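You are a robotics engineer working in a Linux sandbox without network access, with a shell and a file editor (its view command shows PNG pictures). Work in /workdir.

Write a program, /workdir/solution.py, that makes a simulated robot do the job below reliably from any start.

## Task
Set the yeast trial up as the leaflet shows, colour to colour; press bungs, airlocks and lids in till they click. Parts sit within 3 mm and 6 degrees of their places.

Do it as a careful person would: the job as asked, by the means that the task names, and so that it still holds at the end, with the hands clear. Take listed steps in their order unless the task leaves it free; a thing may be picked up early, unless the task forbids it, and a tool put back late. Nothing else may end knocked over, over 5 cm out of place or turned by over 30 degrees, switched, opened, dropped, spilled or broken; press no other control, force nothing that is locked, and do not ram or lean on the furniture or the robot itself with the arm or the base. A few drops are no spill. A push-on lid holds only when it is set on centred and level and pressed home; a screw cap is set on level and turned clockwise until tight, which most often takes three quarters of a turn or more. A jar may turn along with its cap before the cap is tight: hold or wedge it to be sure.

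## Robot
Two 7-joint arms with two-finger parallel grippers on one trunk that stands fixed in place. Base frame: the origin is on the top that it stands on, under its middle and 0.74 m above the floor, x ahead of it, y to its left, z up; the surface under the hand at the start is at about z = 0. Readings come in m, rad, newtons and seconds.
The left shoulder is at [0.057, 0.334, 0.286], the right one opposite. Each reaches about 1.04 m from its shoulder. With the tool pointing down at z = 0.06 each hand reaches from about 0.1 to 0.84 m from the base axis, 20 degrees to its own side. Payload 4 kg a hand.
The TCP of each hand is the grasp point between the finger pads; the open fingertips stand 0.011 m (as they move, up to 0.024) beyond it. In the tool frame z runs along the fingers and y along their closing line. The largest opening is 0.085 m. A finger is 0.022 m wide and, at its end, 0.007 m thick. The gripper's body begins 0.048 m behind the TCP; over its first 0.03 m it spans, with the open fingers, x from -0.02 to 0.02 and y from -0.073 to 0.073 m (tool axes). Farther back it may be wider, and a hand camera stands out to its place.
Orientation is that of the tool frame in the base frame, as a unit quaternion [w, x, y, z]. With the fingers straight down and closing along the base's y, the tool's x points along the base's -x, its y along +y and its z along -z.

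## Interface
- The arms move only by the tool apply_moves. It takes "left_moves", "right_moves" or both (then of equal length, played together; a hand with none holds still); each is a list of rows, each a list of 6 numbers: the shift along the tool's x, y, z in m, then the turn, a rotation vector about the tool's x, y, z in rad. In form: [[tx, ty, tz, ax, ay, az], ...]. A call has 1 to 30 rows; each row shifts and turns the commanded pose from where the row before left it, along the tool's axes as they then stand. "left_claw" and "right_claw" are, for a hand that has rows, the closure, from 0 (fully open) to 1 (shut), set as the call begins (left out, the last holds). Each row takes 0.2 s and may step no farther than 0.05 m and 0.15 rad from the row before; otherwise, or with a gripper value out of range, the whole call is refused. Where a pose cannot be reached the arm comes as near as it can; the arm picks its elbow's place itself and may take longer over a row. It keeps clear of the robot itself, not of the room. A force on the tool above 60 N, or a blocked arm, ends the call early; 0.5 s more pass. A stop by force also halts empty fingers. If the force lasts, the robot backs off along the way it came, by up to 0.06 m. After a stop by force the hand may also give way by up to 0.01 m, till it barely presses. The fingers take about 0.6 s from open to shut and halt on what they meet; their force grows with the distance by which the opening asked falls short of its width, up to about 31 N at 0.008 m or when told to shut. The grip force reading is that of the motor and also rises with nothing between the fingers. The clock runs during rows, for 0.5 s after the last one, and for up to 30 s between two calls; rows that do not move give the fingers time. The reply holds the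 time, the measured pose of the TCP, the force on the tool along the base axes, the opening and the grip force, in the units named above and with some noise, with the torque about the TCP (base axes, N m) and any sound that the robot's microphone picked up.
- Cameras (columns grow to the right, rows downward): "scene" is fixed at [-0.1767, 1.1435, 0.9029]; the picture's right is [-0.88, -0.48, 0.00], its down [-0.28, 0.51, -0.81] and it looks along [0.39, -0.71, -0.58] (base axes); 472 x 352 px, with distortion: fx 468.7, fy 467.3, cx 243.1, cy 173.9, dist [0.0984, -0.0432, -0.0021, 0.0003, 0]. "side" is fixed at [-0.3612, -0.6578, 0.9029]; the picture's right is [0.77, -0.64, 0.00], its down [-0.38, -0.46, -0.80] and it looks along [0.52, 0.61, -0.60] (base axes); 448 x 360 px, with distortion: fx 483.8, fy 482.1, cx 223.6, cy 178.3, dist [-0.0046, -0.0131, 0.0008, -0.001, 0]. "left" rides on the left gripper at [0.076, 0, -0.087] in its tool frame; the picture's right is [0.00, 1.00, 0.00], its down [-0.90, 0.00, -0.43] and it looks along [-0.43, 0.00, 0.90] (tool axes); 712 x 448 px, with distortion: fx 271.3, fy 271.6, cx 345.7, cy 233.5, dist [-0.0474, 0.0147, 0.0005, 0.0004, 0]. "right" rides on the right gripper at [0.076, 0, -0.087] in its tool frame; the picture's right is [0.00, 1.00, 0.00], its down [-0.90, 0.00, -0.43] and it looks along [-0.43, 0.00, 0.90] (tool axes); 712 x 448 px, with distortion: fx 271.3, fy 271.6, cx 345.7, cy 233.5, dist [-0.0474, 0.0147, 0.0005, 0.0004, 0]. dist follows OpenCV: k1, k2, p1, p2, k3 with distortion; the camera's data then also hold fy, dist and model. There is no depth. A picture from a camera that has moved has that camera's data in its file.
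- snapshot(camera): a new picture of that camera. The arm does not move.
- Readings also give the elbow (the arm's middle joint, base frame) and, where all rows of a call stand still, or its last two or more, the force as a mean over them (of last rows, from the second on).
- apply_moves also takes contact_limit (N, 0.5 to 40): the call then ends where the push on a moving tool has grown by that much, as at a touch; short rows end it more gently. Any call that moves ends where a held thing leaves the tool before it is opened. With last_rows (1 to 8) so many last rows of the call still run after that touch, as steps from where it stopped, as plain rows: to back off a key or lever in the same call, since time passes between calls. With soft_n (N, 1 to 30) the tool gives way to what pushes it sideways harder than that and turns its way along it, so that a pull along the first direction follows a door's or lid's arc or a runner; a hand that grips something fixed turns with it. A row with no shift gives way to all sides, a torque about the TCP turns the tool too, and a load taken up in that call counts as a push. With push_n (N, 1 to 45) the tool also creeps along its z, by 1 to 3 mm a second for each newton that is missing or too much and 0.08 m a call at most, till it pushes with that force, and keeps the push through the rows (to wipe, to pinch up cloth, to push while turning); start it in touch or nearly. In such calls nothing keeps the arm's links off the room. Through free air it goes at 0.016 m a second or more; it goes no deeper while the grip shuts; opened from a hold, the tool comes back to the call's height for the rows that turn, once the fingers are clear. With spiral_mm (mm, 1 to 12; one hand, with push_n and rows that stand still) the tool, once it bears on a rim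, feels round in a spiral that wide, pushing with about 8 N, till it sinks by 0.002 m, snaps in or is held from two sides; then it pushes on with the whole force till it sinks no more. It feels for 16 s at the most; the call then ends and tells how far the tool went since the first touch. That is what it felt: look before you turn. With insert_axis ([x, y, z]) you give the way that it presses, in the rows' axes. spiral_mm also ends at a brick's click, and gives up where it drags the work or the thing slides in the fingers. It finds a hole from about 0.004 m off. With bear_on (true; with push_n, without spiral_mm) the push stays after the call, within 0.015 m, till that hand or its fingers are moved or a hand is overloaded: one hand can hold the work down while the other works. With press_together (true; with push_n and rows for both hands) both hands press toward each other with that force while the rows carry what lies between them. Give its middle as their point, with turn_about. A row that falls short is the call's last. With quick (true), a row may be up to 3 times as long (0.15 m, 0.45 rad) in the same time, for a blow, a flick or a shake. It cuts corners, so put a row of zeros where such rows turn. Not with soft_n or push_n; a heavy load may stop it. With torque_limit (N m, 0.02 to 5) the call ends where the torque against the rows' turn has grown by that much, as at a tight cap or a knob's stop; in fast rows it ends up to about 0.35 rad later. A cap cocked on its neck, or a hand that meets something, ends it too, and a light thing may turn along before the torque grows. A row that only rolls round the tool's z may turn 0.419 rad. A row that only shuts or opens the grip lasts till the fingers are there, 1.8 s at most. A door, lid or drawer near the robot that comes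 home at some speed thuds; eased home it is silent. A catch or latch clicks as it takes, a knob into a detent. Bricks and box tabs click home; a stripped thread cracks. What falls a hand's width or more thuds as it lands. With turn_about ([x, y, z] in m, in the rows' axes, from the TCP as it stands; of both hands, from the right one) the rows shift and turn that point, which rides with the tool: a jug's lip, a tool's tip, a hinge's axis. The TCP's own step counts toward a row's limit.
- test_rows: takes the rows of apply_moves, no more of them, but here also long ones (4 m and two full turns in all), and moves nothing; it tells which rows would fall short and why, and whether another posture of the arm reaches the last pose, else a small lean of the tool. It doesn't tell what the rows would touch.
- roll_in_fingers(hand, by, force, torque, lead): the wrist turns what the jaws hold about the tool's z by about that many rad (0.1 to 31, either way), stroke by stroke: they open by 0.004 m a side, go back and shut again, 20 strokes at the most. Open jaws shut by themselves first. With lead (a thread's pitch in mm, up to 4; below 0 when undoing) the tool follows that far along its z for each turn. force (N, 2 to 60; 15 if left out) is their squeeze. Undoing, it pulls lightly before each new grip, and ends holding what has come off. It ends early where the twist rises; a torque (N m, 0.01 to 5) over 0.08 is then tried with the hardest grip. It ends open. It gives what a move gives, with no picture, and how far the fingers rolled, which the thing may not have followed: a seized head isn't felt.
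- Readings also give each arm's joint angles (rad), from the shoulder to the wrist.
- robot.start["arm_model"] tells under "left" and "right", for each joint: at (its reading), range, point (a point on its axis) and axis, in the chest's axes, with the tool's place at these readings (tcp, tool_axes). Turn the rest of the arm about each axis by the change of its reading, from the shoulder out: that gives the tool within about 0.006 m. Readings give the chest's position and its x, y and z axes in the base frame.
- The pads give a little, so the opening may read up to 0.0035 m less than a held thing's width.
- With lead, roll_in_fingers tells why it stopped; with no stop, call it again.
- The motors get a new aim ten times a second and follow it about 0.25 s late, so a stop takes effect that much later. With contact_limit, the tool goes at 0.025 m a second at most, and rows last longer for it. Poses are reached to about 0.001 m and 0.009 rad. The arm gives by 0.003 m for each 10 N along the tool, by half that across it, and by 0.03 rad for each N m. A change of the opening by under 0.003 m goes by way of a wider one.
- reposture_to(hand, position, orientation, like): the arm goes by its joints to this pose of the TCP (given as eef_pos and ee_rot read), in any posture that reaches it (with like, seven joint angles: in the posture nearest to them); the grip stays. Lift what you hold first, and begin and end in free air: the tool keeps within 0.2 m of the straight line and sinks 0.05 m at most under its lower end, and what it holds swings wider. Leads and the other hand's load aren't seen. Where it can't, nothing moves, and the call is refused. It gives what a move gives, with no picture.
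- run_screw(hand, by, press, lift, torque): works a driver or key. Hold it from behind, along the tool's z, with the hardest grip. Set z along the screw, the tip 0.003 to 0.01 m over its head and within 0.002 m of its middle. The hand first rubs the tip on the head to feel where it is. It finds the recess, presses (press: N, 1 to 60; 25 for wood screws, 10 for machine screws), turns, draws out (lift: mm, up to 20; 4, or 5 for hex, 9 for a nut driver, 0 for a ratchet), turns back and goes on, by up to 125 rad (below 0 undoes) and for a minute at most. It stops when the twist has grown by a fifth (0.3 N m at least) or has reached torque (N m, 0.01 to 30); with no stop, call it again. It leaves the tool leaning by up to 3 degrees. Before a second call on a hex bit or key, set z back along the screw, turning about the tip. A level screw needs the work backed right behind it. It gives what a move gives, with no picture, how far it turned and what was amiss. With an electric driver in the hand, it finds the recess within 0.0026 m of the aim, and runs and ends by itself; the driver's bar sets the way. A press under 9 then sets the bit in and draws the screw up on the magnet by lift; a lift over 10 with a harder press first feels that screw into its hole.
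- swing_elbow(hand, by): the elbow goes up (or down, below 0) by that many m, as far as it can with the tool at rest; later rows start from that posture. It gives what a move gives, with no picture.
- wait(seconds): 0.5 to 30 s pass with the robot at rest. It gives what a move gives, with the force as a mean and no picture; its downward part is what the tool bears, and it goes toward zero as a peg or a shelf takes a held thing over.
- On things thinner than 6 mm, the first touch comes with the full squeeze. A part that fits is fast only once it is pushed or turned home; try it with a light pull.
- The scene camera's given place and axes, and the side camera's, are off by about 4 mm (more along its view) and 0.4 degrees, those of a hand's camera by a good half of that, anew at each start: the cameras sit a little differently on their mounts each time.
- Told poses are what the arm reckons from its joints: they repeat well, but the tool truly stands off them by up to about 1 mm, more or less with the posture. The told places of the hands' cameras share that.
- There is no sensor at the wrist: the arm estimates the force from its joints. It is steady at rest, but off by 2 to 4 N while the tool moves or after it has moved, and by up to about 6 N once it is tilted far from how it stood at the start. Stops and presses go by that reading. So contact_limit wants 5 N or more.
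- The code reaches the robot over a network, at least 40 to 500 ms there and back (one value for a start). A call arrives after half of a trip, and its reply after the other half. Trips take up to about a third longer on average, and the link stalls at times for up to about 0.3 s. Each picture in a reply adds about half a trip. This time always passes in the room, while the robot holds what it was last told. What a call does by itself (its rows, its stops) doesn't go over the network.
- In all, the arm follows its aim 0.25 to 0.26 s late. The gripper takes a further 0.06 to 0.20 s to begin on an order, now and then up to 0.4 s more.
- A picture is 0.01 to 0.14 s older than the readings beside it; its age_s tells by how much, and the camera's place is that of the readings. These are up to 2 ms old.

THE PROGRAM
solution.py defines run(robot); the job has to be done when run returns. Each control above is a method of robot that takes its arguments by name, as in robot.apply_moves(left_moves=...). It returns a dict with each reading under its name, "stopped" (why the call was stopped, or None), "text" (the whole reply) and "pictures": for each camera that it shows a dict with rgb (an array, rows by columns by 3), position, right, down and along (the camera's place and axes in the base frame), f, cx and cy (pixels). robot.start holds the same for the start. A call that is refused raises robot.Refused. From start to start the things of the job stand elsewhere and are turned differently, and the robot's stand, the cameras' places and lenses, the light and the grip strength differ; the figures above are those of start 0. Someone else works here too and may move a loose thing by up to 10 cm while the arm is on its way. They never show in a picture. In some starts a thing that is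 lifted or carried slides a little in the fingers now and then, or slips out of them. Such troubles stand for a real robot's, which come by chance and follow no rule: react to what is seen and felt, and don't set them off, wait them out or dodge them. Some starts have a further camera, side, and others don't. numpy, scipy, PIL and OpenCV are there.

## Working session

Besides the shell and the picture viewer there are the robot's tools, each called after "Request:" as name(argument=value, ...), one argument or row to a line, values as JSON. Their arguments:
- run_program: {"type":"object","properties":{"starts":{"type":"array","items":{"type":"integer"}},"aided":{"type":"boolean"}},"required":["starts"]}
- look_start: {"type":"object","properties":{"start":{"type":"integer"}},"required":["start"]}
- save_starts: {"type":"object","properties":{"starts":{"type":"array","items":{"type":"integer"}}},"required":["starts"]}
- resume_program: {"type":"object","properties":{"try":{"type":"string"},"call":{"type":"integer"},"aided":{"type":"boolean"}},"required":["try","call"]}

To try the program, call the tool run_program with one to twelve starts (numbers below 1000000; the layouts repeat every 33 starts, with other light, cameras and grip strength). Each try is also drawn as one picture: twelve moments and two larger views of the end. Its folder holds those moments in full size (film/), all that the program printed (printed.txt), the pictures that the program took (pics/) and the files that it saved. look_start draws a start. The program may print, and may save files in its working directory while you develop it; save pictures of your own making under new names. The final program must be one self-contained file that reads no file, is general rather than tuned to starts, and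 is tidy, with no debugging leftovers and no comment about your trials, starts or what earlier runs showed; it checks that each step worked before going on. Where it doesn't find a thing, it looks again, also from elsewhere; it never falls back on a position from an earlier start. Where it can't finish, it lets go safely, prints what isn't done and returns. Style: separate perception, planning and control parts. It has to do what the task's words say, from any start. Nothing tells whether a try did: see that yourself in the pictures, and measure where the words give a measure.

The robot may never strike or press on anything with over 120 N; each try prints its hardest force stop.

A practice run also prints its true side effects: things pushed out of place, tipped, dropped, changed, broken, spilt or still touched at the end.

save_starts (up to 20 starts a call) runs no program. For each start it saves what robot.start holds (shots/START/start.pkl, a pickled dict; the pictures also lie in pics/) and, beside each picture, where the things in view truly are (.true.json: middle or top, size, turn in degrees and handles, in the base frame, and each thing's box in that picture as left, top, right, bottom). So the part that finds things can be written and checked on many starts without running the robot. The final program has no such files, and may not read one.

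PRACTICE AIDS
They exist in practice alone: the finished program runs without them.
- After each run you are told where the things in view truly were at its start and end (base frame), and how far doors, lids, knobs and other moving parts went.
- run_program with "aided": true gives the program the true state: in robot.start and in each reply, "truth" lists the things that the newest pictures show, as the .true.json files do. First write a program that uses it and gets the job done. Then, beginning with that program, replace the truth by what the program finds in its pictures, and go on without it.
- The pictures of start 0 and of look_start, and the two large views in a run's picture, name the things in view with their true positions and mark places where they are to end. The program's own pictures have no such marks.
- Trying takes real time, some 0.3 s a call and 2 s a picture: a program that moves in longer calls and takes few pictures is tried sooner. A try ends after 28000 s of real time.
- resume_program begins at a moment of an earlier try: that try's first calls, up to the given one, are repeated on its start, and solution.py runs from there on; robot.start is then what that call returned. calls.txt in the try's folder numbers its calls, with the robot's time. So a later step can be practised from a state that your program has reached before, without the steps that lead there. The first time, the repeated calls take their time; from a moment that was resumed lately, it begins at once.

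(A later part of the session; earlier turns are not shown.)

```bash
cd /workdir; cat src/d_control.py src/d2_hands.py
```

```text
# =============================================================================
# Control
# =============================================================================


class Setback(Exception):
    """A step did not go as planned; the caller looks again and tries anew."""

    def __init__(self, reason, lost=()):
        super().__init__(reason)
        self.lost = lost    # the parts that are not where they were thought to be


class Body:
    """The robot's controls in terms of poses in the base frame."""

    MAX_ROWS = 30

    def __init__(self, robot):
        self.robot = robot
        self.readings = robot.start
        self.aim = {hand: self.pose(hand) for hand in HANDS}
        self.sounds = []

    def pose(self, hand):
        w, *vector = self.readings[hand + "_ee_rot"]
        pose = frame(self.readings[hand + "_eef_pos"])
        pose[:3, :3] = rotation_matrix(2 * np.arctan2(norm(vector), w) * unit(vector))
        return pose

    def joints(self, hand):
        return np.array(self.readings[hand + "_joint angles"])

    def opening(self, hand):
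        return self.readings[hand + "_gripper_width"]

    def force(self, hand):
        return np.array(self.readings[hand + "_wrist_force"])

    def lag(self, hand):
        """How far the hand is held up over where it was sent; the arm acts as a spring."""
        return self.pose(hand)[2, 3] - self.aim[hand][2, 3]

    def heard(self, sound):
        return self.sounds.count(sound)

    def picture(self, hand):
        return self.robot.snapshot(camera=hand)["pictures"][hand]

    def _take(self, reply):
        self.readings = reply
        for text in reply["text"].splitlines():
            if text.startswith("heard:"):
                self.sounds += [word.strip() for word in text[len("heard:"):].split(",")]

    def track(self, hand, poses, opening=None, touch=None):
        """Run through the poses, one row each.  Tells whether the last one was reached."""
        options = {}
        if opening is not None:
            options[hand + "_claw"] = float(np.clip(1 - opening / FULL_OPENING, 0, 1))
        if touch is not None:
            options["contact_limit"] = touch
        poses = np.concatenate([line(a, b, 0.048, 0.146) for a, b in zip([self.aim[hand], *poses], poses)])
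        for first in range(0, len(poses), self.MAX_ROWS):
            part = np.array([self.aim[hand], *poses[first:first + self.MAX_ROWS]])
            steps = invert(part[:-1]) @ part[1:]
            rows = np.hstack([steps[:, :3, 3], rotation_vector(steps[:, :3, :3])])
            self._take(self.robot.apply_moves(**{hand + "_moves": rows.tolist()}, **options))
            distance, angle = separation(self.pose(hand), part[-1])
            if self.readings["stopped"] or distance > 0.012 or angle > 0.06:
                self.aim[hand] = self.pose(hand)
                return False
            self.aim[hand] = part[-1]
        return True

    def move(self, hand, goal, step=0.04, opening=None, touch=None):
        return self.track(hand, line(self.aim[hand], goal, step), opening, touch)

    def shift(self, hand, by, step=0.04, touch=None):
        return self.move(hand, shifted(self.aim[hand], by), step, touch=touch)

    def correct(self, hand, goal, step=0.02, touch=None):
        """Move by what separates the measured pose from the goal, which cancels sag."""
        return self.move(hand, goal @ invert(self.pose(hand)) @ self.aim[hand], step, touch=touch)

    def relax(self, hand):
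        if self.lag(hand) > 0.0025:
            self.shift(hand, self.lag(hand) * Z)

    def grip(self, hand, opening):
        self.track(hand, [self.aim[hand]], opening)
        return self.opening(hand)

    def reposture(self, hand, pose, q):
        turn = cv2.Rodrigues(pose[:3, :3])[0].ravel()
        quaternion = np.append(np.cos(norm(turn) / 2), np.sin(norm(turn) / 2) * unit(turn))
        self._take(self.robot.reposture_to(hand=hand, position=pose[:3, 3].tolist(),
                                           orientation=quaternion.tolist(), like=q.tolist()))
        arrived = not self.readings["stopped"] and separation(self.pose(hand), pose)[0] < 0.01
        self.aim[hand] = pose if arrived else self.pose(hand)
        return arrived


class Mover:
    """Takes the hands from place to place, one at a time, around everything known."""

    def __init__(self, body, planner):
        self.body, self.planner = body, planner
        self.loads = {}    # hand: the part that it holds, and that part's pose on the tool
        self.parked = set()

    def spheres(self, hand, opening=None):
        """What rides on the tool, with the fingers as they are and as they are about to be."""
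        spheres = [HAND_SPHERES, finger_spheres(self.body.opening(hand))]
        if opening is not None:
            spheres.append(finger_spheres(opening))
        if hand in self.loads:
            part, pose = self.loads[hand]
            spheres.append(part.shape.spheres(pose))
        return np.vstack(spheres)

    def surroundings(self, hand, but=()):
        held = [part for part, _ in self.loads.values()]
        return self.planner.surroundings(hand, (*held, *but), self.body.joints(other_hand(hand)))

    def engage(self, hand):
        """Get the other arm out of this one's way."""
        if other_hand(hand) not in self.parked:
            self.park(other_hand(hand))
        self.parked.discard(hand)

    def park(self, hand):
        self.travel(hand, self.planner.parking(hand)[0])
        self.parked.add(hand)

    def travel(self, hand, goal, opening=None):
        """Go to the goal by rows where the arm then keeps a good posture, else by its joints."""
        body, planner, arm = self.body, self.planner, self.planner.arms[hand]
        solids, spheres, q = self.surroundings(hand), self.spheres(hand, opening), body.joints(hand)
        chain = planner.route(hand, q, goal, spheres, solids)
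        if chain is None:
            raise Setback("found no clear way")

        def require(arrived):
            if not arrived:
                raise Setback("the arm was stopped on its way")
        rows = []
        for (here, posture), (pose, next_posture) in itertools.pairwise([(body.aim[hand], q), *chain]):
            line_up = planner.joint_line(hand, posture, next_posture, 0.04)
            poses = [*arm.forward(line_up)[0][1:-1], pose]
            passed = arm.follow(q, poses)
            least = min(0.015, planner.gap(hand, line_up, spheres, solids).min() - 0.004)
            if (passed is not None and arm.alike(passed[-1], next_posture)
                    and planner.arm_gap(hand, passed, solids).min() > least):
                rows, q = rows + poses, passed[-1]
                continue
            require(not rows or body.track(hand, rows))
            swing = planner.joint_line(hand, body.joints(hand), next_posture, 0.015)
            if rows and planner.gap(hand, swing, spheres, solids).min() < least:
                require(self.swing(hand, here, posture))
            require(self.swing(hand, pose, next_posture))
            rows, q = [], body.joints(hand)
        if rows or opening is not None:
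            require(body.track(hand, rows or [goal], opening))

    def swing(self, hand, pose, posture, halvings=2):
        """Go by the joints; in halves, if the whole way is refused.  Tells whether it arrived."""
        try:
            return self.body.reposture(hand, pose, posture)
        except self.body.robot.Refused:
            half = (self.body.joints(hand) + posture) / 2
            ends = (self.planner.arms[hand].forward(half)[0][0], half), (pose, posture)
            return halvings > 0 and all(self.swing(hand, *end, halvings - 1) for end in ends)

    def steady(self, hand, goal):
        """Work the measured pose onto the goal, against friction in the joints."""
        for _ in range(4):
            distance, angle = separation(self.body.pose(hand), goal)
            if distance < 0.0004 and angle < 0.012:
                break
            self.body.correct(hand, goal)

    def withdraw(self, hand):
        """If the hand is close to something, draw it back or up, whichever leads into the open."""
        pose, spheres, solids = self.body.aim[hand], self.spheres(hand), self.surroundings(hand)
        if self.planner.hand_gap(hand, pose, spheres, solids) < 0.015:
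            distances = (0.01, 0.025, 0.045, 0.07)
            ways = [np.array([shifted(pose, distance * way) for distance in distances]) for way in (Z, -pose[:3, 2])]
            self.body.track(hand, max(ways[::1 if hand in self.loads else -1],
                                      key=lambda way: self.planner.hand_gap(hand, way, spheres, solids, 0.005).sum()))

    def aim_camera(self, hand, eyes, target):
        """Bring the hand's camera to one of the eyes, facing the target.  Tells whether it could."""
        self.engage(hand)
        pose = self.planner.viewpoint(hand, self.body.joints(hand), eyes, target,
                                      self.spheres(hand, FULL_OPENING), self.surroundings(hand))
        if pose is not None:
            self.travel(hand, pose, FULL_OPENING)
        return pose is not None


class Hands:
    """The skills: taking a part, fitting it and setting it down, each under the hand's camera."""

    # For each kind that clicks: how far the arm may give way under the press, and its steps.
    PRESSES = {"bung": (0.008, 0.002), "airlock": (0.005, 0.0008), "lid": (0.013, 0.0015)}
    # Aims to try, along the fingers and across them, when a part comes down on the rim.
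    OFFSETS = np.array([(0, 0), (0, 0), (1.3, 0), (-1.3, 0), (0, 1.2), (0, -1.2)]) / 1000

    def __init__(self, mover, eyes):
        self.mover, self.eyes = mover, eyes
        self.body, self.planner, self.scene = mover.body, mover.planner, eyes.scene

    def _go(self, hand, goal, step=0.03, touch=None):
        if not self.body.move(hand, goal, step, touch=touch):
            self._check_grip(hand)
            raise Setback("the hand was stopped")

    def _check_grip(self, hand):
        if hand in self.mover.loads and self.body.opening(hand) < 0.0035:
            raise Setback("the part has slipped out")

    # ---- taking

    def take(self, part, transfer):
        hand, body, middle = transfer.hand, self.body, part.shape.length / 2 * Z
        opening = self.planner.widest_opening(hand, part, transfer.take, transfer.width)
        planned, tool = part.pose, transfer.take
        self.mover.engage(hand)
        self.mover.travel(hand, backed(tool, Planner.HOVER), opening)
        for back in (0.035, 0.012):
            view = self.eyes.view(hand)
            gone = self.eyes.vanished(view, [part]) + ([] if self.eyes.refit(part, view) else [part])
            if gone:
                raise Setback("a part has been moved", gone)
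            tool = motion(planned, part.pose, middle) @ transfer.take
            distance, angle = separation(tool, transfer.take)
            if distance > 0.008 or angle > 0.2:
                raise Setback("the part lies otherwise than was planned for")
            self._go(hand, backed(tool, back), 0.02 if back > 0.02 else 0.008, None if back > 0.02 else 10)
        if not body.correct(hand, tool, 0.004, touch=10):
            raise Setback("the fingers met something", [part])
        width = body.grip(hand, 0)
        if not transfer.width - 0.006 < width < transfer.width + 0.004:
            body.grip(hand, opening)
            raise Setback("the fingers missed the part", [part])
        tool = body.pose(hand)
        held = invert(tool) @ part.pose
        held = frame(held[:3, 3] * [1, 0, 1], held[:3, 2] * [1, 0, 1])
        self.mover.loads[hand] = part, held
        if not body.track(hand, self.planner.way_out(hand, part, tool @ held, body.aim[hand], width)):
            self._check_grip(hand)
            raise Setback("the part won't lift")
        self._look_in_hand(hand)

    def _look_in_hand(self, hand):
        """Check that the part is still held and measure how.  Gives the view."""
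        self._check_grip(hand)
        part, held = self.mover.loads[hand]
        view = self.eyes.view(hand)
        held = self.eyes.in_hand(part, view, held)
        if held is None:
            raise Setback("the part doesn't show between the fingers")
        self.mover.loads[hand] = part, held
        part.pose = view.tool @ held
        view.occluders += part.solids()
        return view

    def _tool_for(self, hand, goal, planned):
        """The tool pose near the planned one that brings the held part to the goal."""
        return motion(planned @ self.mover.loads[hand][1], goal, np.zeros(3)) @ planned

    def _let_go(self, hand, stack=()):
        """Open the fingers and draw them off the part."""
        body = self.body
        part, held = self.mover.loads.pop(hand)
        part.pose, part.views = body.pose(hand) @ held, []
        opening = self.planner.widest_opening(hand, part, body.pose(hand), body.opening(hand) + 0.001, stack)
        body.grip(hand, opening)
        if not body.track(hand, [backed(body.aim[hand], back) for back in (0.01, 0.025, 0.05, 0.075)]):
            raise Setback("the hand was stopped as it drew back")

    # ---- setting down

    def set_down(self, part, transfer):
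        hand, body = transfer.hand, self.body
        tool = self._tool_for(hand, transfer.goal, transfer.leave)
        self.mover.travel(hand, self.planner.way_out(hand, part, transfer.goal, tool, transfer.width)[-1])
        gone = self.eyes.vanished(self._look_in_hand(hand), [part])
        if gone:
            raise Setback("a part has been moved", gone)
        tool = self._tool_for(hand, transfer.goal, transfer.leave)
        way = self.planner.way_out(hand, part, transfer.goal, tool, transfer.width)
        if not body.track(hand, way[::-1]):
            raise Setback("the hand was stopped")
        body.correct(hand, shifted(tool, -0.0005 * Z), 0.0015, touch=6)
        self._check_grip(hand)
        self._let_go(hand)
        if not self.eyes.refit(part, self.eyes.view(hand)):
            raise Setback("the part didn't stay where it was put", [part])

    # ---- fitting

    def fit(self, part, transfer, colour):
        hand, body, scene = transfer.hand, self.body, self.scene
        shape, carrier = part.shape, scene.carrier(part.kind, colour)
        above = shifted(self._tool_for(hand, scene.seat(part.kind, colour), transfer.leave), (shape.depth + 0.035) * Z)
        self.mover.travel(hand, above)
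        views = [self._look_in_hand(hand)]
        aside = self.planner.step_aside(hand, above, self.mover.spheres(hand), self.mover.surroundings(hand))
        if aside is not None:
            self._go(hand, aside)
            views.append(self._look_in_hand(hand))
        for miss in self.OFFSETS:
            mouth = self._find_mouth(part, colour, views)
            seat = frame(mouth - shape.depth * Z)
            self._go(hand, shifted(self._tool_for(hand, seat, transfer.leave), (shape.depth + 0.018) * Z))
            views = views[:2] + [self._look_in_hand(hand)]
            mouth = self._find_mouth(part, colour, views)
            across = unit(transfer.leave[:3, 1] * [1, 1, 0])
            seat = frame(mouth - shape.depth * Z + miss[0] * np.cross(across, Z) + miss[1] * across)
            if self._insert(hand, part, self._tool_for(hand, seat, transfer.leave)):
                break
            self._go(hand, shifted(self._tool_for(hand, seat, transfer.leave), (shape.depth + 0.035) * Z), 0.01)
            views = [self._look_in_hand(hand)]
        else:
            raise Setback(f"the {part.kind} won't go in")
        self._let_go(hand, scene.stack(mouth))
        part.pose, part.placed = frame(mouth * [1, 1, 0] + (Bench.HOLE_FLOOR + shape.seat) * Z), colour
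        self.check_fitted(hand, part, carrier)

    def check_fitted(self, hand, part, carrier):
        self.eyes.support = self.eyes.refit_stack(part, [self.eyes.view(hand)])

    def _find_mouth(self, part, colour, views):
        scene = self.scene
        if part.kind == "bottle":
            holder = self.eyes.refit_holder(views, [])
            return transform(holder @ invert(scene.bench.pose), scene.mouth(part.kind, colour)[None])[0]
        carrier = scene.carrier(part.kind, colour)
        self.eyes.support = self.eyes.refit_stack(carrier, views)
        return carrier.top

    def _insert(self, hand, part, home):
        """Lower the held part till the tool is at home, and press.  Tells whether it went in."""
        body, depth = self.body, part.shape.depth

        def height():
            self._check_grip(hand)
            return body.pose(hand)[2, 3] - home[2, 3]

        def lower(to, step, touch=None):
            body.shift(hand, (to - height()) * Z, step, touch)
            return height() < to + 0.0025
        self._go(hand, shifted(home, (depth + 0.004) * Z), 0.006)
        self._check_grip(hand)
        self.mover.steady(hand, shifted(home, (depth + 0.004) * Z))
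        clicks = body.heard("snap")
        went_in = lower(depth - 0.0045, 0.002) and lower(0.003 * (part.kind != "bell"), 0.003, 9)
        if went_in and part.kind == "bottle":
            body.shift(hand, -0.006 * Z, 0.001, touch=6)
        if part.kind in self.PRESSES and height() < 0.007:
            if part.kind == "airlock":    # a hard grip would lever the bung out of the bottle
                body.grip(hand, body.opening(hand) - 0.0032)
            went_in = self._press(hand, part.kind, clicks)
        body.relax(hand)
        return went_in

    def _press(self, hand, kind, clicks):
        """Push down, step by step, till one more click is heard.  Tells whether it was."""
        body, (limit, step) = self.body, self.PRESSES[kind]
        for _ in range(int((limit + 0.007) / step)):
            if body.heard("snap") > clicks or body.lag(hand) > limit:
                break
            body.shift(hand, -step * Z)
        return body.heard("snap") > clicks

    def press_again(self, part):
        """Pinch a fitted part and press it.  Tells whether it clicked."""
        body, clicks = self.body, self.body.heard("snap")
        hand, tool, opening = self.planner.pinch(part)
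        if hand is None:
            raise Setback(f"found no way to get at the {part.kind}")
        self.mover.engage(hand)
        self.mover.travel(hand, backed(tool, Planner.HOVER), opening)
        planned = part.pose
        self.eyes.refit_stack(part, [self.eyes.view(hand)])
        tool = shifted(tool, (part.pose - planned)[:3, 3] * [1, 1, 0])
        self._go(hand, tool, 0.015)
        body.grip(hand, 2 * part.shape.radius - 0.004)
        clicked = self._press(hand, part.kind, clicks)
        body.relax(hand)
        body.grip(hand, opening)
        self._go(hand, backed(body.aim[hand], 0.075), 0.02)
        return clicked

    # ---- after a setback

    def recover(self, hand):
        """Free the hand and draw it back.  Gives the parts whose place is no longer known."""
        body = self.body
        if hand not in self.mover.loads:
            self.mover.withdraw(hand)
            return []
        part = self.mover.loads[hand][0]
        if body.opening(hand) > 0.0035:
            for _ in range(2):
                try:
                    self.mover.withdraw(hand)
                    transfer = self.planner.unload(hand, *self.mover.loads[hand], body.opening(hand))
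                    if transfer:
                        self.set_down(part, transfer)
                        return []
                except Setback:
                    if hand not in self.mover.loads or body.opening(hand) < 0.0035:
                        break
        if hand in self.mover.loads:
            part.pose = body.pose(hand) @ self.mover.loads.pop(hand)[1]
            body.grip(hand, 0.05)
        return [part]
```

```bash
cd /workdir; cat src/e_job.py src/b3_eyes.py
```

```text
# =============================================================================
# The job
# =============================================================================


class Stuck(Exception):
    """A step can't be done."""


class Job:
    # Eyes and the points that they look at, for the first look over the table.
    SURVEY = {"right": [(0.28, -0.55, 0.24), (0.44, -0.46, 0.50), (0.26, -0.28, 0.2), (0.42, -0.2, 0.44),
                        (0.24, -0.05, 0.2), (0.40, 0.04, 0.40)],
              "left": [(0.28, 0.62, 0.26), (0.46, 0.56, 0.53), (0.28, 0.38, 0.22), (0.44, 0.30, 0.48),
                       (0.24, 0.15, 0.2)]}
    SURVEY_HEIGHT = 0.41
    TRIES = 7

    def __init__(self, robot):
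        self.body, self.scene = Body(robot), Scene()
        arms = {hand: Arm(robot.start, hand) for hand in HANDS}
        self.eyes = Eyes(self.body, arms, self.scene)
        self.planner = Planner(arms, self.scene)
        self.mover = Mover(self.body, self.planner)
        self.hands = Hands(self.mover, self.eyes)

    def work(self):
        self.survey()
        self.clear_the_way()
        for kind in STEPS:
            for colour in self.order_for(kind):
                self.fit(kind, colour)

    # ---- looking for things

    def shots_from(self, hand, sights):
        """Take a picture for each (eye, target) that the hand can get to."""
        shots = []
        for eye, target in sights:
            eyes = np.array(eye) + [[0, 0, 0], [0, 0, 0.05], [0.05, 0, 0.03], [-0.05, 0, 0.03], [-0.1, 0, 0.08]]
            try:
                if self.mover.aim_camera(hand, eyes, np.array(target)):
                    shots.append(self.eyes.shot(hand))
            except Setback:
                continue
        return shots

    def survey(self):
        scene, views = self.scene, []
        for hand, stations in self.SURVEY.items():
            shots = self.shots_from(hand, [((x, y, self.SURVEY_HEIGHT), (aim, y, 0)) for x, y, aim in stations])
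            if not shots:
                raise Stuck(f"the {hand} hand can't get a view of the table")
            self.eyes.calibrate(hand, shots)
            views += [self.eyes.view(hand, shot) for shot in shots]
        scene.bench = find_bench(views)
        for y in (0.0, 0.25, -0.25):
            if scene.bench is None:
                views += self.views_of(np.array([0.38, y, 0]), 0.4)
                scene.bench = find_bench(views)
        if scene.bench is None:
            raise Stuck("the bottle holder isn't to be seen")
        front = transform(scene.bench.pose, np.array([[-0.2, 0.06, 0.33], [-0.07, 0, 0]]))
        scene.ghosts = [Solid.box(scene.bench.pose, (-0.3, -0.6, 0), (0.3, 0.6, 0.16))]
        views += [self.eyes.view("left", shot) for shot in self.shots_from("left", [front])]
        scene.ghosts = []
        self.eyes.discover(views)
        scene.order = read_holder(views, scene.bench, [solid for part in scene.parts for solid in part.solids()])
        if self.lacking():
            self.search_table(views)

    def lacking(self):
        return any(self.scene.missing(kind) for kind in STEPS)

    def views_of(self, point, height=0.36, turn=0.0):
        """Views of the surroundings of a point from three sides."""
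        hand = "left" if point[1] > 0 else "right"
        target = point * [1, 1, 0]
        eyes = [target + 0.11 * heading(np.array(angle + turn)) + height * Z for angle in (1.2, np.pi, -1.2)]
        return [self.eyes.view(hand, shot) for shot in self.shots_from(hand, [(eye, target) for eye in eyes])]

    def search_near(self, point):
        """Look for the missing parts around a point, and then all over the table."""
        views = self.views_of(point)
        self.eyes.discover(views, point, 0.25)
        if self.lacking():
            self.search_table(views)

    def search_table(self, views):
        spots = transform(self.scene.bench.pose, np.array([(x, y, 0) for y in (0.45, 0.15, -0.15, -0.45) for x in (0.07, -0.17)]))
        for k, spot in enumerate(spots):
            new = self.views_of(spot, 0.38, 0.5 * k)
            self.eyes.discover(new + sorted(views, key=lambda view: norm(view.eye - spot))[:3], spot, 0.28)
            if not self.lacking():
                break

    def loose_part(self, kind, colour):
        """The part for this stack; of the bells, the nearest."""
        for searched in (False, True):
            parts = [part for part in self.scene.loose(kind) if part.colour in (colour, None)]
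            if parts:
                return min(parts, key=lambda part: norm(part.middle - self.scene.mouth(kind, colour)))
            if not searched:
                self.search_table([])
        raise Stuck(f"the {kind} for the {colour} bottle isn't to be found")

    # ---- the steps

    def order_for(self, kind):
        """The middle stack first, while there is most room; so, too, a bottle that lies."""
        lying = [part.colour for part in self.scene.loose(kind) if kind == "bottle" and part.axis[2] < 0.5]
        return sorted((self.scene.order[index] for index in (1, 0, 2)), key=lambda colour: colour not in lying)

    def clear_the_way(self):
        """Move into the open those parts that would be out of reach once the bottles stand."""
        scene, holder = self.scene, self.scene.bench.holder
        for part in sorted(scene.loose(), key=lambda part: part.kind == "airlock"):
            if part.kind == "bottle" or part not in scene.parts or holder.distance(part.middle) > 0.09:
                continue
            earlier = [other for other in scene.parts if STEPS.index(other.kind) <= STEPS.index(part.kind)]
            scene.ghosts = scene.finished_stacks()
            later = self.planner.take_cost(part, part.pose, earlier)
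            scene.ghosts = []
            if later > 2.5 and self.planner.take_cost(part, part.pose) < later - 1:
                self.move_aside(part)

    def move_aside(self, part):
        for _ in range(3):
            transfer = self.planner.put_down(part, self.planner.takes(part, part.pose), lambda pose: 0, 3)
            if transfer is None or self.attempt(part, transfer) or part not in self.scene.parts:
                return

    def fit(self, kind, colour):
        for _ in range(self.TRIES):
            if self.scene.fitted(kind, colour):
                break
            part = self.loose_part(kind, colour)
            transfer = self.planner.next_transfer(part, self.scene.seat(kind, colour))
            if transfer is None:
                self.make_room(part)
            else:
                self.attempt(part, transfer, colour)
                self.mend(colour)
        if not self.scene.fitted(kind, colour):
            raise Stuck(f"the {kind} for the {colour} bottle won't go in")

    def open_joints(self):
        """How many of the fitted parts have popped loose and not clicked in again."""
        clicked = sum(bool(part.placed) and part.kind in Hands.PRESSES for part in self.scene.parts)
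        return clicked + self.body.heard("pop") - self.body.heard("snap")

    def mend(self, colour):
        """Press home what has popped loose in this stack, from the bottom up."""
        for kind in 2 * list(Hands.PRESSES):
            part = self.scene.fitted(kind, colour)
            if part and self.open_joints() > 0:
                try:
                    self.hands.press_again(part)
                except Setback as setback:
                    self.note(setback)
                    for hand in set(HANDS) - self.mover.parked:
                        self.hands.recover(hand)
        if self.open_joints() > 0:
            raise Stuck(f"a joint of the {colour} stack has come loose")

    def make_room(self, part):
        """Move aside the loose neighbour that keeps the fingers from this part."""
        neighbours = sorted((other for other in self.scene.loose() if other is not part and
                             norm(other.middle - part.middle) < 0.16), key=lambda other: norm(other.middle - part.middle))
        for count, other in enumerate(neighbours, 1):
            if np.isfinite(self.planner.take_cost(part, part.pose, neighbours[:count])):
                return self.move_aside(other)
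        self.scene.parts.remove(part)
        self.search_near(part.middle)

    def attempt(self, part, transfer, colour=None):
        """Carry out a transfer.  After a setback, free the hand and look again.  Tells which."""
        try:
            self.hands.take(part, transfer)
            if transfer.final:
                self.hands.fit(part, transfer, colour)
            else:
                self.hands.set_down(part, transfer)
            return True
        except Setback as setback:
            self.note(setback)
            lost = self.hands.recover(transfer.hand) + list(setback.lost)
            self.scene.parts = [other for other in self.scene.parts if other not in lost]
            if lost:
                self.search_near(lost[0].middle)
            return False

    def note(self, setback):
        print(f"Trying again: {setback}.")

    def finish(self):
        """Let go of what is held, get the hands clear, and tell what is left undone."""
        for hand in HANDS:
            try:
                self.hands.recover(hand)
                if hand not in self.mover.parked:
                    self.mover.park(hand)
            except Setback as setback:
                print(f"The {hand} hand stays where it is: {setback}.")
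        undone = [f"{colour} {kind}" for kind in STEPS for colour in COLOURS if not self.scene.fitted(kind, colour)]
        print("Not done: " + ", ".join(undone) if undone else "The trial is set up.")


def run(robot):
    job = Job(robot)
    try:
        job.work()
    except (Stuck, Setback, robot.Refused) as reason:
        print(f"Giving up: {reason}.")
    job.finish()
def read_holder(views, bench, solids):
    """The colours of the labels on the holder's front, from the left."""
    patch = np.array([(-0.0465, y, z) for y in np.linspace(-0.03, 0.03, 13) for z in np.linspace(0.02, 0.042, 6)])
    seen = np.zeros((3, 3))
    for index, view in itertools.product(range(3), views):
        points = transform(bench.pose, patch + (1 - index) * Bench.HOLE_PITCH * Y)
        facing = -unit(view.eye - points[0]) @ bench.pose[:3, 0]
        column, row = np.round(view.project(points[view.sees(points, solids)])[0]).astype(int).T
        seen[index] += max(facing - 0.15, 0) * view.looks[row, column, :PALE].sum(axis=0) / (255 * len(patch))
    # Labels that are hidden leave the order that the leaflet shows, which is that of COLOURS.
    order = max(itertools.permutations(range(3)), key=lambda order: (seen + 0.02 * np.eye(3))[range(3), order].sum())
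    return tuple(COLOURS[k] for k in order)


class Eyes:
    """Takes pictures with the hand cameras and keeps the scene up to date with them."""

    # What is plain to see comes first and is then left out.  A bell may look like a bit of anything.
    SEARCH_ORDER = [*itertools.product((0.46, 0.34), ("bottle", "airlock", "lid", "bung")), (0.42, "bell")]

    def __init__(self, body, arms, scene):
        self.body, self.arms, self.scene = body, arms, scene
        self.mounts, self.wood = {}, {}

    def shot(self, hand):
        """A picture, the tool pose that goes with it, and what of the robot is in its way."""
        picture, other = self.body.picture(hand), other_hand(hand)
        tool = frame(picture["position"], picture["along"], picture["right"]) @ invert(CAMERA_MOUNT)
        tool[:3, 3] = self.body.pose(hand)[:3, 3]
        occluders = (gripper_solids(tool, self.body.opening(hand)) + CAMERA_POST
                     + [arm.column() for arm in self.arms.values()]
                     + self.arms[other].solids(self.body.joints(other))
                     + self.arms[hand].solids(self.body.joints(hand))[:1])
        return picture, tool, occluders

    def calibrate(self, hand, shots):
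        """Find the camera's true place and its colour cast from shots with open fingers."""
        mount, support = find_mount([picture for picture, _, _ in shots])
        self.mounts[hand] = mount if support > 0.3 else CAMERA_MOUNT
        self.wood[hand] = wood_chroma([View(picture, tool @ mount, occluders) for picture, tool, occluders in shots])

    def view(self, hand, shot=None):
        picture, tool, occluders = shot or self.shot(hand)
        view = View(picture, tool @ self.mounts[hand], occluders)
        view.tool = tool
        view.classify(self.wood[hand])
        return view

    def discover(self, views, around=None, radius=1.0):
        """Search the views for the parts that are missing, and add those that are found."""
        search = Search(views, self.scene.bench, self.scene.parts, around, radius)
        for least_support, kind in self.SEARCH_ORDER:
            if self.scene.missing(kind):
                self.scene.parts += search.find(kind, self.scene.missing(kind), least_support)

    def vanished(self, view, but=()):
        """The loose parts that this view should show and doesn't."""
        gone = []
        for part in self.scene.loose():
            if part in but or norm(part.middle - view.eye) > 0.4:
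                continue
            others = [other for other in self.scene.parts if other is not part]
            fitter = Fitter([view], self.scene.bench, [other for other in others if norm(other.middle - view.eye) < 0.5])
            if fitter.evidence.visible(part.kind, part.pose) > 0.6 and not fitter.confirms(part):
                gone.append(part)
        return gone

    def refit(self, part, view):
        """Fit a loose part anew with a closer view.  Tells whether it is still about there."""
        others = [other for other in self.scene.parts if other is not part and norm(other.middle - part.middle) < 0.25]
        pose, support = Fitter([view], self.scene.bench, others).settle(part.kind, part.colour, part.pose, (14, 6, 3))
        if support < 0.3:
            return False
        shift = norm(Part(part.kind, part.colour, pose).middle - part.middle)
        part.views = [view] + (part.views[:13] if shift < 0.005 else [])
        fitter = Fitter(part.views, self.scene.bench, others)
        part.pose, support = fitter.settle(part.kind, part.colour, pose, (4, 3))
        return support > 0.3 and fitter.match(part.kind, part.colour, part.pose) > 0.3

    def in_hand(self, part, view, expected):
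        """The pose on the tool of the part between the fingers, and how plainly it shows.
        The pads centre it and leave it free to slide along them.  A long part may swing, too;
        a short one shows too little to tell a swing from a slide."""
        outline, tool = part_outline(part.kind, part.colour), view.tool
        expected, long = tool @ expected, part.shape.length > 0.05
        ends = np.outer([0, part.shape.length], Z)
        pivot = np.clip((tool[:3, 3] - expected[:3, 3]) @ expected[:3, 2], 0, part.shape.length) * Z
        shift, swing = ((0.003, 0.0004, 0.003), 0.1) if long else ((0.0002, 0.0003, 0.001), 0.005)
        spread = covariance(shift, (0.005, swing, 0.005), tool[:3, :3])

        def slide(pose):
            return norm(transform(pose, ends) - transform(expected, ends)).mean()

        def fit(start, freedom, reaches):
            """Gives a rating, in which a slide counts as unlikely, and the pose."""
            pose = align(start, outline, [view], pivot, spread * freedom ** 2, reaches)[0]
            return view.outline_strength(outline, pose) - 0.1 * np.tanh(slide(pose) / 0.006), pose
        fits = [fit(expected, 0.1, (3, 2)), fit(expected, 0.3, (6, 3, 2)), fit(expected, 1, (8, 4, 2))]
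        if max(rating for rating, _ in fits) < 0.7:
            swings = (-0.2, 0, 0.2) if long else (0,)
            fits += [fit(shifted(turned(expected, swing * tool[:3, 1], tool[:3, 3]), by * tool[:3, 2]),
                         0.3 if long else 1, (6, 3, 2)) for swing in swings for by in np.linspace(-0.009, 0.009, 7)]
        rating, pose = max(fits, key=lambda result: result[0])
        if long and slide(pose) > 0.0015:
            pose = fit(pose, 1.5, (4, 3, 2, 2))[1]
        return invert(tool) @ pose, rating

    def refit_stack(self, part, views, hiding=()):
        """Measure the topmost part of a stack.  Gives the share of its outline that is found."""
        hiding = [*hiding, self.scene.bench.holder, *(solid for other in self.scene.parts
                                                      if other.placed and other is not part and other.kind != "bell"
                                                      and (part.kind, other.placed) != ("bell", part.placed)
                                                      for solid in other.solids())]
        top = part.shape.length * Z
        expected = frame(part.top * [1, 1, 0] + (Bench.HOLE_FLOOR + part.shape.seat) * Z)
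        spread = covariance([0.003, 0.003, 0.001], [0.015, 0.015, 0.015])
        outline = part_outline(part.kind, part.colour, hiding)
        pose, support = align(part.pose, outline, views, top, spread, (8, 4, 2), expected)
        if support > 0.25:
            part.pose = pose
        return support

    def refit_holder(self, views, hiding):
        """The holder's pose as these views have it, which is how their hand has to go."""
        bench = self.scene.bench
        hiding = [*hiding, *(solid for part in self.scene.parts if part.placed for solid in part.solids())]
        pose, support = align(bench.pose, holes_outline(hiding), views, Bench.HOLDER_TOP * Z,
                              covariance([0.002, 0.002, 0.001], [1e-5, 1e-5, 0.005]), (6, 3, 2))
        self.support = support
        return pose if support > 0.25 else bench.pose
```

```bash
cd /workdir; cat src/b2_finding.py
```

```text
def part_outline(kind, colour, solids=()):
    """The outline function of a part: its silhouette, creases and changes of surface."""
    shape = SHAPES[kind]
    heights, radii, normals = shape.heights, shape.radii, shape.normals
    tint = COLOURS.index(colour) if colour else PALE
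    own_channels = np.array([{"tint": tint, "label": tint, "hole": ANY}.get(surface, PALE)
                             for surface in shape.surfaces])
    counts = np.maximum(12, (2 * np.pi * radii / 0.0025).astype(int))
    ring = np.repeat(np.arange(1, len(radii) - 1), counts[1:-1])
    ring_angles = np.concatenate([np.arange(count) * 2 * np.pi / count for count in counts[1:-1]])
    bend = normals[ring - 1, 0] * normals[ring, 1] - normals[ring - 1, 1] * normals[ring, 0]
    counts = np.ceil(np.diff(heights) / 0.0025).astype(int)
    face = np.repeat(np.arange(len(counts)), counts)
    share = np.concatenate([(np.arange(count) + 0.5) / max(count, 1) for count in counts])

    def outline(pose, view):
        local = frame(pose[:3, 3], pose[:3, 2], view.eye - pose[:3, 3] + 1e-6)
        eye = transform(invert(local), view.eye[None])[0]
        channels = own_channels
        if kind == "bell" and abs(pose[2, 2]) > 0.7:    # its wall then takes on the colour of the wood
            channels = np.where(normals[:, 0] > 0.5, ANY, PALE)

        # Rings, where a face toward the camera meets one away from it, or an unlike one.
        radial = heading(ring_angles)
        on_rings = radii[ring, None] * radial + heights[ring, None] * Z
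        below, above = (normals[k, :1] * radial + normals[k, 1:] * Z for k in (ring - 1, ring))
        sight = unit(eye - on_rings)
        lower, upper = dot(below, sight), dot(above, sight)
        rim = (lower * upper < 0) & (bend > 0.05)
        both = np.minimum(lower, upper) > 0.1
        seam = both & (channels[ring - 1] != channels[ring])
        crease = both & ~seam & (bend > 0.6)
        upper_counts = np.where(rim, upper > 0, channels[ring] == tint)
        side = np.where(rim[:, None], below + above,
                        np.cross(np.cross(Z, radial), above) * np.where(upper_counts, 1, -1)[:, None])
        across = unit(np.cross(np.cross(Z, radial), sight))
        across *= np.sign(dot(across, side))[:, None]
        kinds = np.where(crease, ANY, np.where(upper_counts, channels[ring], channels[ring - 1]))
        keep = rim | seam | crease
        found = [(on_rings[keep], across[keep], kinds[keep])]

        # Lines along the faces, where the line of sight grazes them.
        height = heights[face] + share * np.diff(heights)[face]
        radius = radii[face] + share * np.diff(radii)[face]
        cosine = (radius - normals[face, 1] / normals[face, 0] * (eye[2] - height)) / max(eye[0], 1e-6)
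        keep = np.abs(cosine) < 0.98
        for sign in (-1, 1):
            radial = heading(sign * np.arccos(cosine[keep]))
            found.append((radius[keep, None] * radial + height[keep, None] * Z,
                          normals[face[keep], :1] * radial + normals[face[keep], 1:] * Z,
                          channels[face[keep]]))
        points, outward, kinds = (np.concatenate(column) for column in zip(*found))

        rays = points + np.arange(0.003, shape.length, 0.005)[:, None, None] * unit(eye - points)
        inside = norm(rays[..., :2]) < np.interp(rays[..., 2], heights, radii) - 0.0007
        points = transform(local, points)
        keep = ~inside.any(axis=0) & view.sees(points, solids)
        return points[keep], outward[keep] @ local[:3, :3].T, kinds[keep]
    return outline


def holes_outline(solids=()):
    """The outline function of the holder: the rims of its three holes."""
    radial = np.tile(heading(np.arange(48) * np.pi / 24), (3, 1))
    rims = (Bench.HOLE_RADIUS * radial + Bench.HOLDER_TOP * Z
            + np.repeat([-1, 0, 1], 48)[:, None] * Bench.HOLE_PITCH * Y)

    def outline(pose, view):
        points, outward = transform(pose, rims), radial @ pose[:3, :3].T
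        sight = unit(points - view.eye)
        outward = unit(np.cross(np.cross(Z, outward), sight))
        keep = view.sees(points, solids)
        return points[keep], outward[keep], np.full(keep.sum(), ANY)
    return outline


class Evidence:
    """What a set of views shows at points in space, leaving out what is explained already."""

    def __init__(self, views, shown, hidden):
        self.views = list(views)
        self.masks = [view.area(shown, hidden) for view in self.views]

    def explain(self, solids):
        for view, mask in zip(self.views, self.masks):
            for solid in solids:
                view.paint(mask, solid.hull(), 0)

    def samples(self, points):
        """For each view that has any of the points: it, their looks (0 to 1) and weights."""
        for view, mask in zip(self.views, self.masks):
            pixels, inside = view.project(points)
            if inside.any():
                column, row = np.moveaxis(np.round(pixels * inside[..., None]).astype(int), -1, 0)
                offset = points - view.eye
                yield (view, view.looks[row, column] / np.float32(255),
                       inside * mask[row, column] * 0.3 ** 2 / dot(offset, offset))

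    def mean_looks(self, points):
        total, weight = np.zeros(points.shape[:-1] + (4,)), np.full(points.shape[:-1], 0.02)
        for _, looks, weights in self.samples(points):
            total += looks * weights[..., None]
            weight += weights
        return total / weight[..., None]

    def visible(self, kind, pose):
        """The largest share of a part that any of the views would show."""
        points = transform(pose, surface_samples(kind)[0])
        return max((np.mean(weights > 0) for _, _, weights in self.samples(points)), default=0.0)

    def match(self, kind, poses):
        """How well a part fits at these poses (0 to 1), for each of the three colours."""
        points, normals, areas, surfaces = surface_samples(kind)
        points, normals = transform(poses, points), normals @ np.swapaxes(poses[:, :3, :3], 1, 2)
        coloured = np.isin(surfaces, ("tint", "label"))
        # Pale plastic takes on the colour of the wood unless it faces up.
        areas = areas * np.where(coloured, 1, 0.4 + 1.2 * np.maximum(normals[..., 2], 0))
        total, weight = np.zeros(points.shape[:2] + (4,)), np.zeros(points.shape[:2])
        for view, looks, weights in self.samples(points):
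            weights = weights * areas * np.maximum(dot(normals, unit(view.eye - points)), 0)
            total += looks * weights[..., None]
            weight += weights
        own, pale = total[..., :PALE], total[..., PALE:]
        fit = np.select([surfaces[:, None] == surface for surface in ("tint", "label", "juice")],
                        [own, 2 * own, np.maximum(pale, weight[..., None] * [0, 0.6, 0])], pale + 0.45 * own)
        factors = [fit[:, group].sum(axis=1) / (weight[:, group].sum(axis=1)[:, None] + 0.03 * areas[:, group].sum(axis=1)[:, None])
                   for group in (coloured, ~coloured) if group.any()]
        return np.prod(np.minimum(factors, 1.1), axis=0) ** (1 / len(factors))


@functools.cache
def surface_samples(kind):
    """Points spread over a part, with their normals, shares of its area and surfaces."""
    shape = SHAPES[kind]
    spacing = np.sqrt(shape.radius * (shape.length + shape.radius) / 11)
    rows = []
    for k, surface in enumerate(shape.surfaces):
        rise, spread = np.diff(shape.heights)[k], np.diff(shape.radii)[k]
        area = np.hypot(rise, spread) * np.pi * (2 * shape.radii[k] + spread)
        count = int(np.ceil(area / spacing ** 2 * (1.7 if surface in ("tint", "label") else 1)))
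        for i in range(count * (surface != "hole")):
            share, radial = (i + 0.5) / count, heading(np.array(len(rows) * 2.399963))
            radius = shape.radii[k] + share * spread
            rows.append((radius * radial + (shape.heights[k] + share * rise) * Z,
                         shape.normals[k, 0] * radial + shape.normals[k, 1] * Z,
                         area / count * radius / (shape.radii[k] + spread / 2), surface))
    points, normals, areas, surfaces = (np.array(column) for column in zip(*rows))
    return points, normals, areas / areas.sum(), surfaces


def grid(low, high, step):
    x, y = np.meshgrid(np.arange(low[0], high[0], step), np.arange(low[1], high[1], step), indexing="ij")
    return np.stack([x, y, np.zeros_like(x)], axis=-1)


def wood_chroma(views):
    """The chroma of the table top, which takes up most of what lies ahead of the robot."""
    points = grid((0.14, -0.45), (0.46, 0.45), 0.008).reshape(-1, 3)
    samples = []
    for view in views:
        column, row = np.round(view.project(points[view.sees(points)])[0]).astype(int).T
        samples.append(chroma(view.rgb[row, column]))
    return np.median(np.concatenate(samples), axis=0)


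def find_bench(views):
    """Look for three pale hole floors in a row with wood around them."""
    step = 0.004
    points = grid((0.1, -0.6), (0.7, 0.6), step)
    evidence = Evidence(views, [Solid.box(np.eye(4), (0, -0.8, -0.01), (0.8, 0.8, 0))], [])
    pale = evidence.mean_looks(points + Bench.HOLE_FLOOR * Z)[..., PALE].astype(np.float32)
    distance = norm(grid((-0.05, -0.05), (0.052, 0.052), step)[:25, :25] + [0.002, 0.002, 0])
    disc, ring = distance < 0.024, (distance > 0.036) & (distance < 0.05)
    holes = cv2.filter2D(pale, -1, (disc / disc.sum() - 1.5 * ring / ring.sum()).astype(np.float32))
    candidates = []
    for yaw in np.radians(np.arange(-30, 31, 3)):
        dx, dy = heading(yaw + np.pi / 2)[:2] * Bench.HOLE_PITCH / step
        row = [cv2.warpAffine(holes, np.array([[1, 0, k * dy], [0, 1, k * dx]]), holes.shape[::-1])
               for k in (-1, 0, 1)]
        score = np.mean(row, axis=0) + np.min(row, axis=0)
        best = np.unravel_index(score.argmax(), score.shape)
        candidates.append((score[best], frame(points[best], Z, heading(yaw))))
    score, pose = max(candidates, key=lambda candidate: candidate[0])
    near = [view for view in views if norm(view.eye - pose[:3, 3]) < 0.52]
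    pose, support = align(pose, holes_outline(), near, 0.05 * Z,
                          covariance([0.01, 0.01, 1e-5], [1e-5, 1e-5, 0.05]), (6, 3, 2))
    return Bench(pose) if score > 0.2 and support > 0.25 else None


def resting_poses(kind, bench, points, yaws=None):
    """Poses of a part with its middle over these points: upright, or lying along the yaws."""
    shape = SHAPES[kind]
    radius, half = shape.radius, shape.length / 2
    if yaws is None:
        axes, heights = Z, bench.height(points) + half
        if kind == "lid":    # over the board's edge it tips till its rim meets the table
            gap, outward = bench.off_board(points)
            tilts = np.radians(np.linspace(39, 19, 11))
            gaps = Bench.BOARD_TOP / np.tan(tilts) - radius * np.cos(tilts) + half * np.sin(tilts)
            tilt = np.interp(gap, gaps, tilts) * (gap > 0) * (gap < radius)
            axes = np.cos(tilt)[:, None] * Z + np.sin(tilt)[:, None] * outward
            heights = bench.height(points) + half * np.cos(tilt) + radius * np.sin(tilt)
    else:
        bearing = points + heading(yaws) * shape.length * {"airlock": 0.08, "bottle": -0.1}.get(kind, 0)
        radius, slope = (0.012, 0.1) if kind == "bung" else (radius, 0)
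        axes, heights = unit(heading(yaws) + slope * Z), bench.height(bearing) + radius
    return frame(points * [1, 1, 0] + heights[:, None] * Z - half * axes, axes)


def flipped(kind, pose):
    """The part in the same place, end for end."""
    return frame(transform(pose, SHAPES[kind].length * Z[None])[0], -pose[:3, 2])


DEBUG=0
class Fitter:
    """Fits loose parts to what a set of views shows."""

    def __init__(self, views, bench, known):
        self.views, self.bench = list(views), bench
        self.solids = [solid for part in known for solid in part.solids()]
        self.evidence = Evidence(views, [bench.table], [bench.holder, *bench.stand, *self.solids])

    def add(self, part):
        self.solids += part.solids()
        self.evidence.explain(part.solids())

    def match(self, kind, colour, pose):
        """How well the part fits there; a place that suits another colour better counts as none."""
        scores = self.evidence.match(kind, pose[None])[0]
        own = scores[COLOURS.index(colour)] if colour else scores.min()
        return own if colour is None or own >= scores.max() else -1.0

    def confirms(self, part):
        """Whether the part shows in the views, within a few millimetres of where it is known."""
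        if self.match(part.kind, part.colour, part.pose) > 0.55:
            return True
        pose, support = self.settle(part.kind, part.colour, part.pose)
        return support > 0.33 and norm(Part(part.kind, part.colour, pose).middle - part.middle) < 0.008

    def _rest(self, kind, pose):
        """The pose at rest that is nearest to this one."""
        middle, axis = transform(pose, SHAPES[kind].length / 2 * Z[None]), pose[:3, 2]
        if abs(axis[2]) < 0.6:
            return resting_poses(kind, self.bench, middle, np.arctan2(axis[1:2], axis[:1]))[0]
        upright = resting_poses(kind, self.bench, middle)[0]
        return upright if axis[2] > 0 else flipped(kind, upright)

    def settle(self, kind, colour, pose, reaches=(6, 3)):
        """Gives the best pose near this one, and how much of its outline is found."""
        middle = SHAPES[kind].length / 2 * Z
        point = transform(pose, middle[None])
        fixed = [solid for solid in (self.bench.board, *self.bench.furniture, *self.solids)
                 if solid.distance(point[0]) < 0.15]
        views = sorted(self.views, key=lambda view: norm(view.eye - point[0]) + 0.3 * ~view.sees(point, fixed)[0])
        outline = part_outline(kind, colour, fixed)

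        def fit(start, rise, lean, reaches):
            spread = covariance([0.01, 0.01, rise], [lean, lean, 0.3])
            return align(start, outline, views[:4], middle, spread, reaches)

        def fit_at_rest(start, reaches):
            start = self._rest(kind, start)
            if not Part(kind, colour, start).leans:
                return fit(start, 0.0001, 0.002, reaches)
            return fit(self._rest(kind, fit(start, 0.001, 0.03, reaches)[0]), 0.0003, 0.02, (3, 2))
        loose = fit(pose, 0.003, 0.1, reaches)[0]
        level, support = max(fit_at_rest(loose, (4, 2)), fit_at_rest(pose, reaches), key=lambda result: result[1])
        if self._may_lean(kind, loose):
            loose, loose_support = fit(loose, 0.002, 0.1, (3, 2))
            if 0.85 * loose_support > support and self._may_lean(kind, loose):
                return loose, loose_support
        return level, support

    def _may_lean(self, kind, pose):
        """Whether the part, at this pose, keeps above the ground and has something to lean on."""
        shape, bench = SHAPES[kind], self.bench
        rings = shape.radii[1:-1, None, None] * heading(np.arange(12) * np.pi / 6) + shape.heights[1:-1, None, None] * Z
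        points = transform(pose, rings.reshape(-1, 3))
        ground = bench.height(points)
        propped = np.ptp(ground) > 0 or clearance(points, 0, bench.furniture + self.solids) < 0.004
        return propped and np.min(points[:, 2] - ground * (np.ptp(ground) == 0)) > -0.002


class Search(Fitter):
    """Finds loose parts on the table."""

    LEAST_MATCH = 0.45
    RING = heading(np.arange(8) * np.pi / 4)

    def __init__(self, views, bench, known, around=None, radius=1.0):
        super().__init__(views, bench, known)
        low, high = np.array(bench.TABLE)
        self.points = transform(bench.pose, grid(low, high, 0.007).reshape(-1, 3))
        if around is not None:
            self.points = self.points[norm((self.points - around)[:, :2]) < radius]
        self.random = np.random.default_rng(0)

    def _guesses(self, kind):
        """Rows of x, y and yaw, which is NaN for upright, wherever there is more than wood."""
        shape, rows = SHAPES[kind], []
        channels = {"lid": slice(PALE), "bung": slice(PALE), "bell": slice(PALE, None)}.get(kind, slice(None))
        for lying in (False, True):
            height = shape.radius if lying else shape.length * 0.85
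            points = self.points + (self.bench.height(self.points) + height)[:, None] * Z
            filled = self.evidence.mean_looks(points)[:, channels].sum(axis=1)
            spots = points[filled > 0.45, :2][::3 if kind == "bottle" else 1]
            yaws = np.arange(12) * np.pi / 6 if lying else [np.nan]
            rows += [np.column_stack([spots, np.full(len(spots), yaw)]) for yaw in yaws]
        return np.vstack(rows)

    def _poses(self, kind, rows):
        points = np.column_stack([rows[:, :2], np.zeros(len(rows))])
        return np.where(np.isnan(rows[:, 2:, None]), resting_poses(kind, self.bench, points),
                        resting_poses(kind, self.bench, points, np.nan_to_num(rows[:, 2])))

    def _match(self, kind, rows):
        scores = np.empty((len(rows), 3))
        for k in range(0, len(rows), 400):
            poses = self._poses(kind, rows[k:k + 400])
            middles = transform(poses, SHAPES[kind].length / 2 * Z[None])
            taken = clearance(middles, 0, self.bench.furniture + self.solids) < 0.004
            scores[k:k + 400] = np.where(taken[:, None], -1, self.evidence.match(kind, poses))
            if kind == "bell":    # a sheen on the wood is pale, too, but all around
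                around = self.evidence.mean_looks(middles + 0.03 * self.RING)[..., PALE]
                scores[k:k + 400] -= 0.7 * np.median(around, axis=1, keepdims=True)
        return scores

    def _climb(self, kind, row, channel):
        for scale in (1.5, 1, 0.5):
            rows = row + self.random.normal(size=(30, 3)) * [0.004, 0.004, 0.2] * scale
            rows[0] = row
            row = rows[self._match(kind, rows)[:, channel].argmax()]
        return self._poses(kind, row[None])[0]

    def find(self, kind, colours, least_support):
        """The parts of this kind that are to be seen, one at the most for each colour given."""
        rows, colours, found = self._guesses(kind), list(colours), []
        scores, upright = self._match(kind, rows), np.isnan(rows[:, 2])
        for _ in range(len(colours) + 6):
            channels = [COLOURS.index(colour) if colour else 0 for colour in colours]
            if not colours or not len(rows) or scores[:, channels].max() < 0.7 * self.LEAST_MATCH:
                break
            best, choice = np.unravel_index(scores[:, channels].argmax(), (len(rows), len(channels)))
            colour, channel = colours[choice], channels[choice]
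            near = norm(rows[:, :2] - rows[best, :2]) < 0.02
            starts = [self._climb(kind, rows[group][scores[group, channel].argmax()], channel)
                      for group in (near & upright, near & ~upright) if group.any()]
            if kind == "bung":
                starts += [flipped(kind, start) for start in starts]
            fits = [self.settle(kind, colour, start) for start in starts]
            fits = [(pose, support, self.match(kind, colour, pose)) for pose, support in fits]
            pose, support, score = max(fits, key=lambda fit: fit[1] + 0.4 * fit[2])
            if DEBUG: print(kind,colour,pose[:3,3].round(3),pose[:3,2].round(1),[(round(f[1],2),round(f[2],2)) for f in fits],scores[best].round(2))
            if score < self.LEAST_MATCH or support < least_support:
                scores[near, channel] = -1
                continue
            found.append(Part(kind, colours.pop(choice), pose, views=self.views))
            found[-1].score, found[-1].support = score, support
            self.add(found[-1])
            near = norm(rows[:, :2] - rows[best, :2]) < SHAPES[kind].length + 0.05
            scores[near] = np.minimum(scores[near], self._match(kind, rows[near]))
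        return found
```

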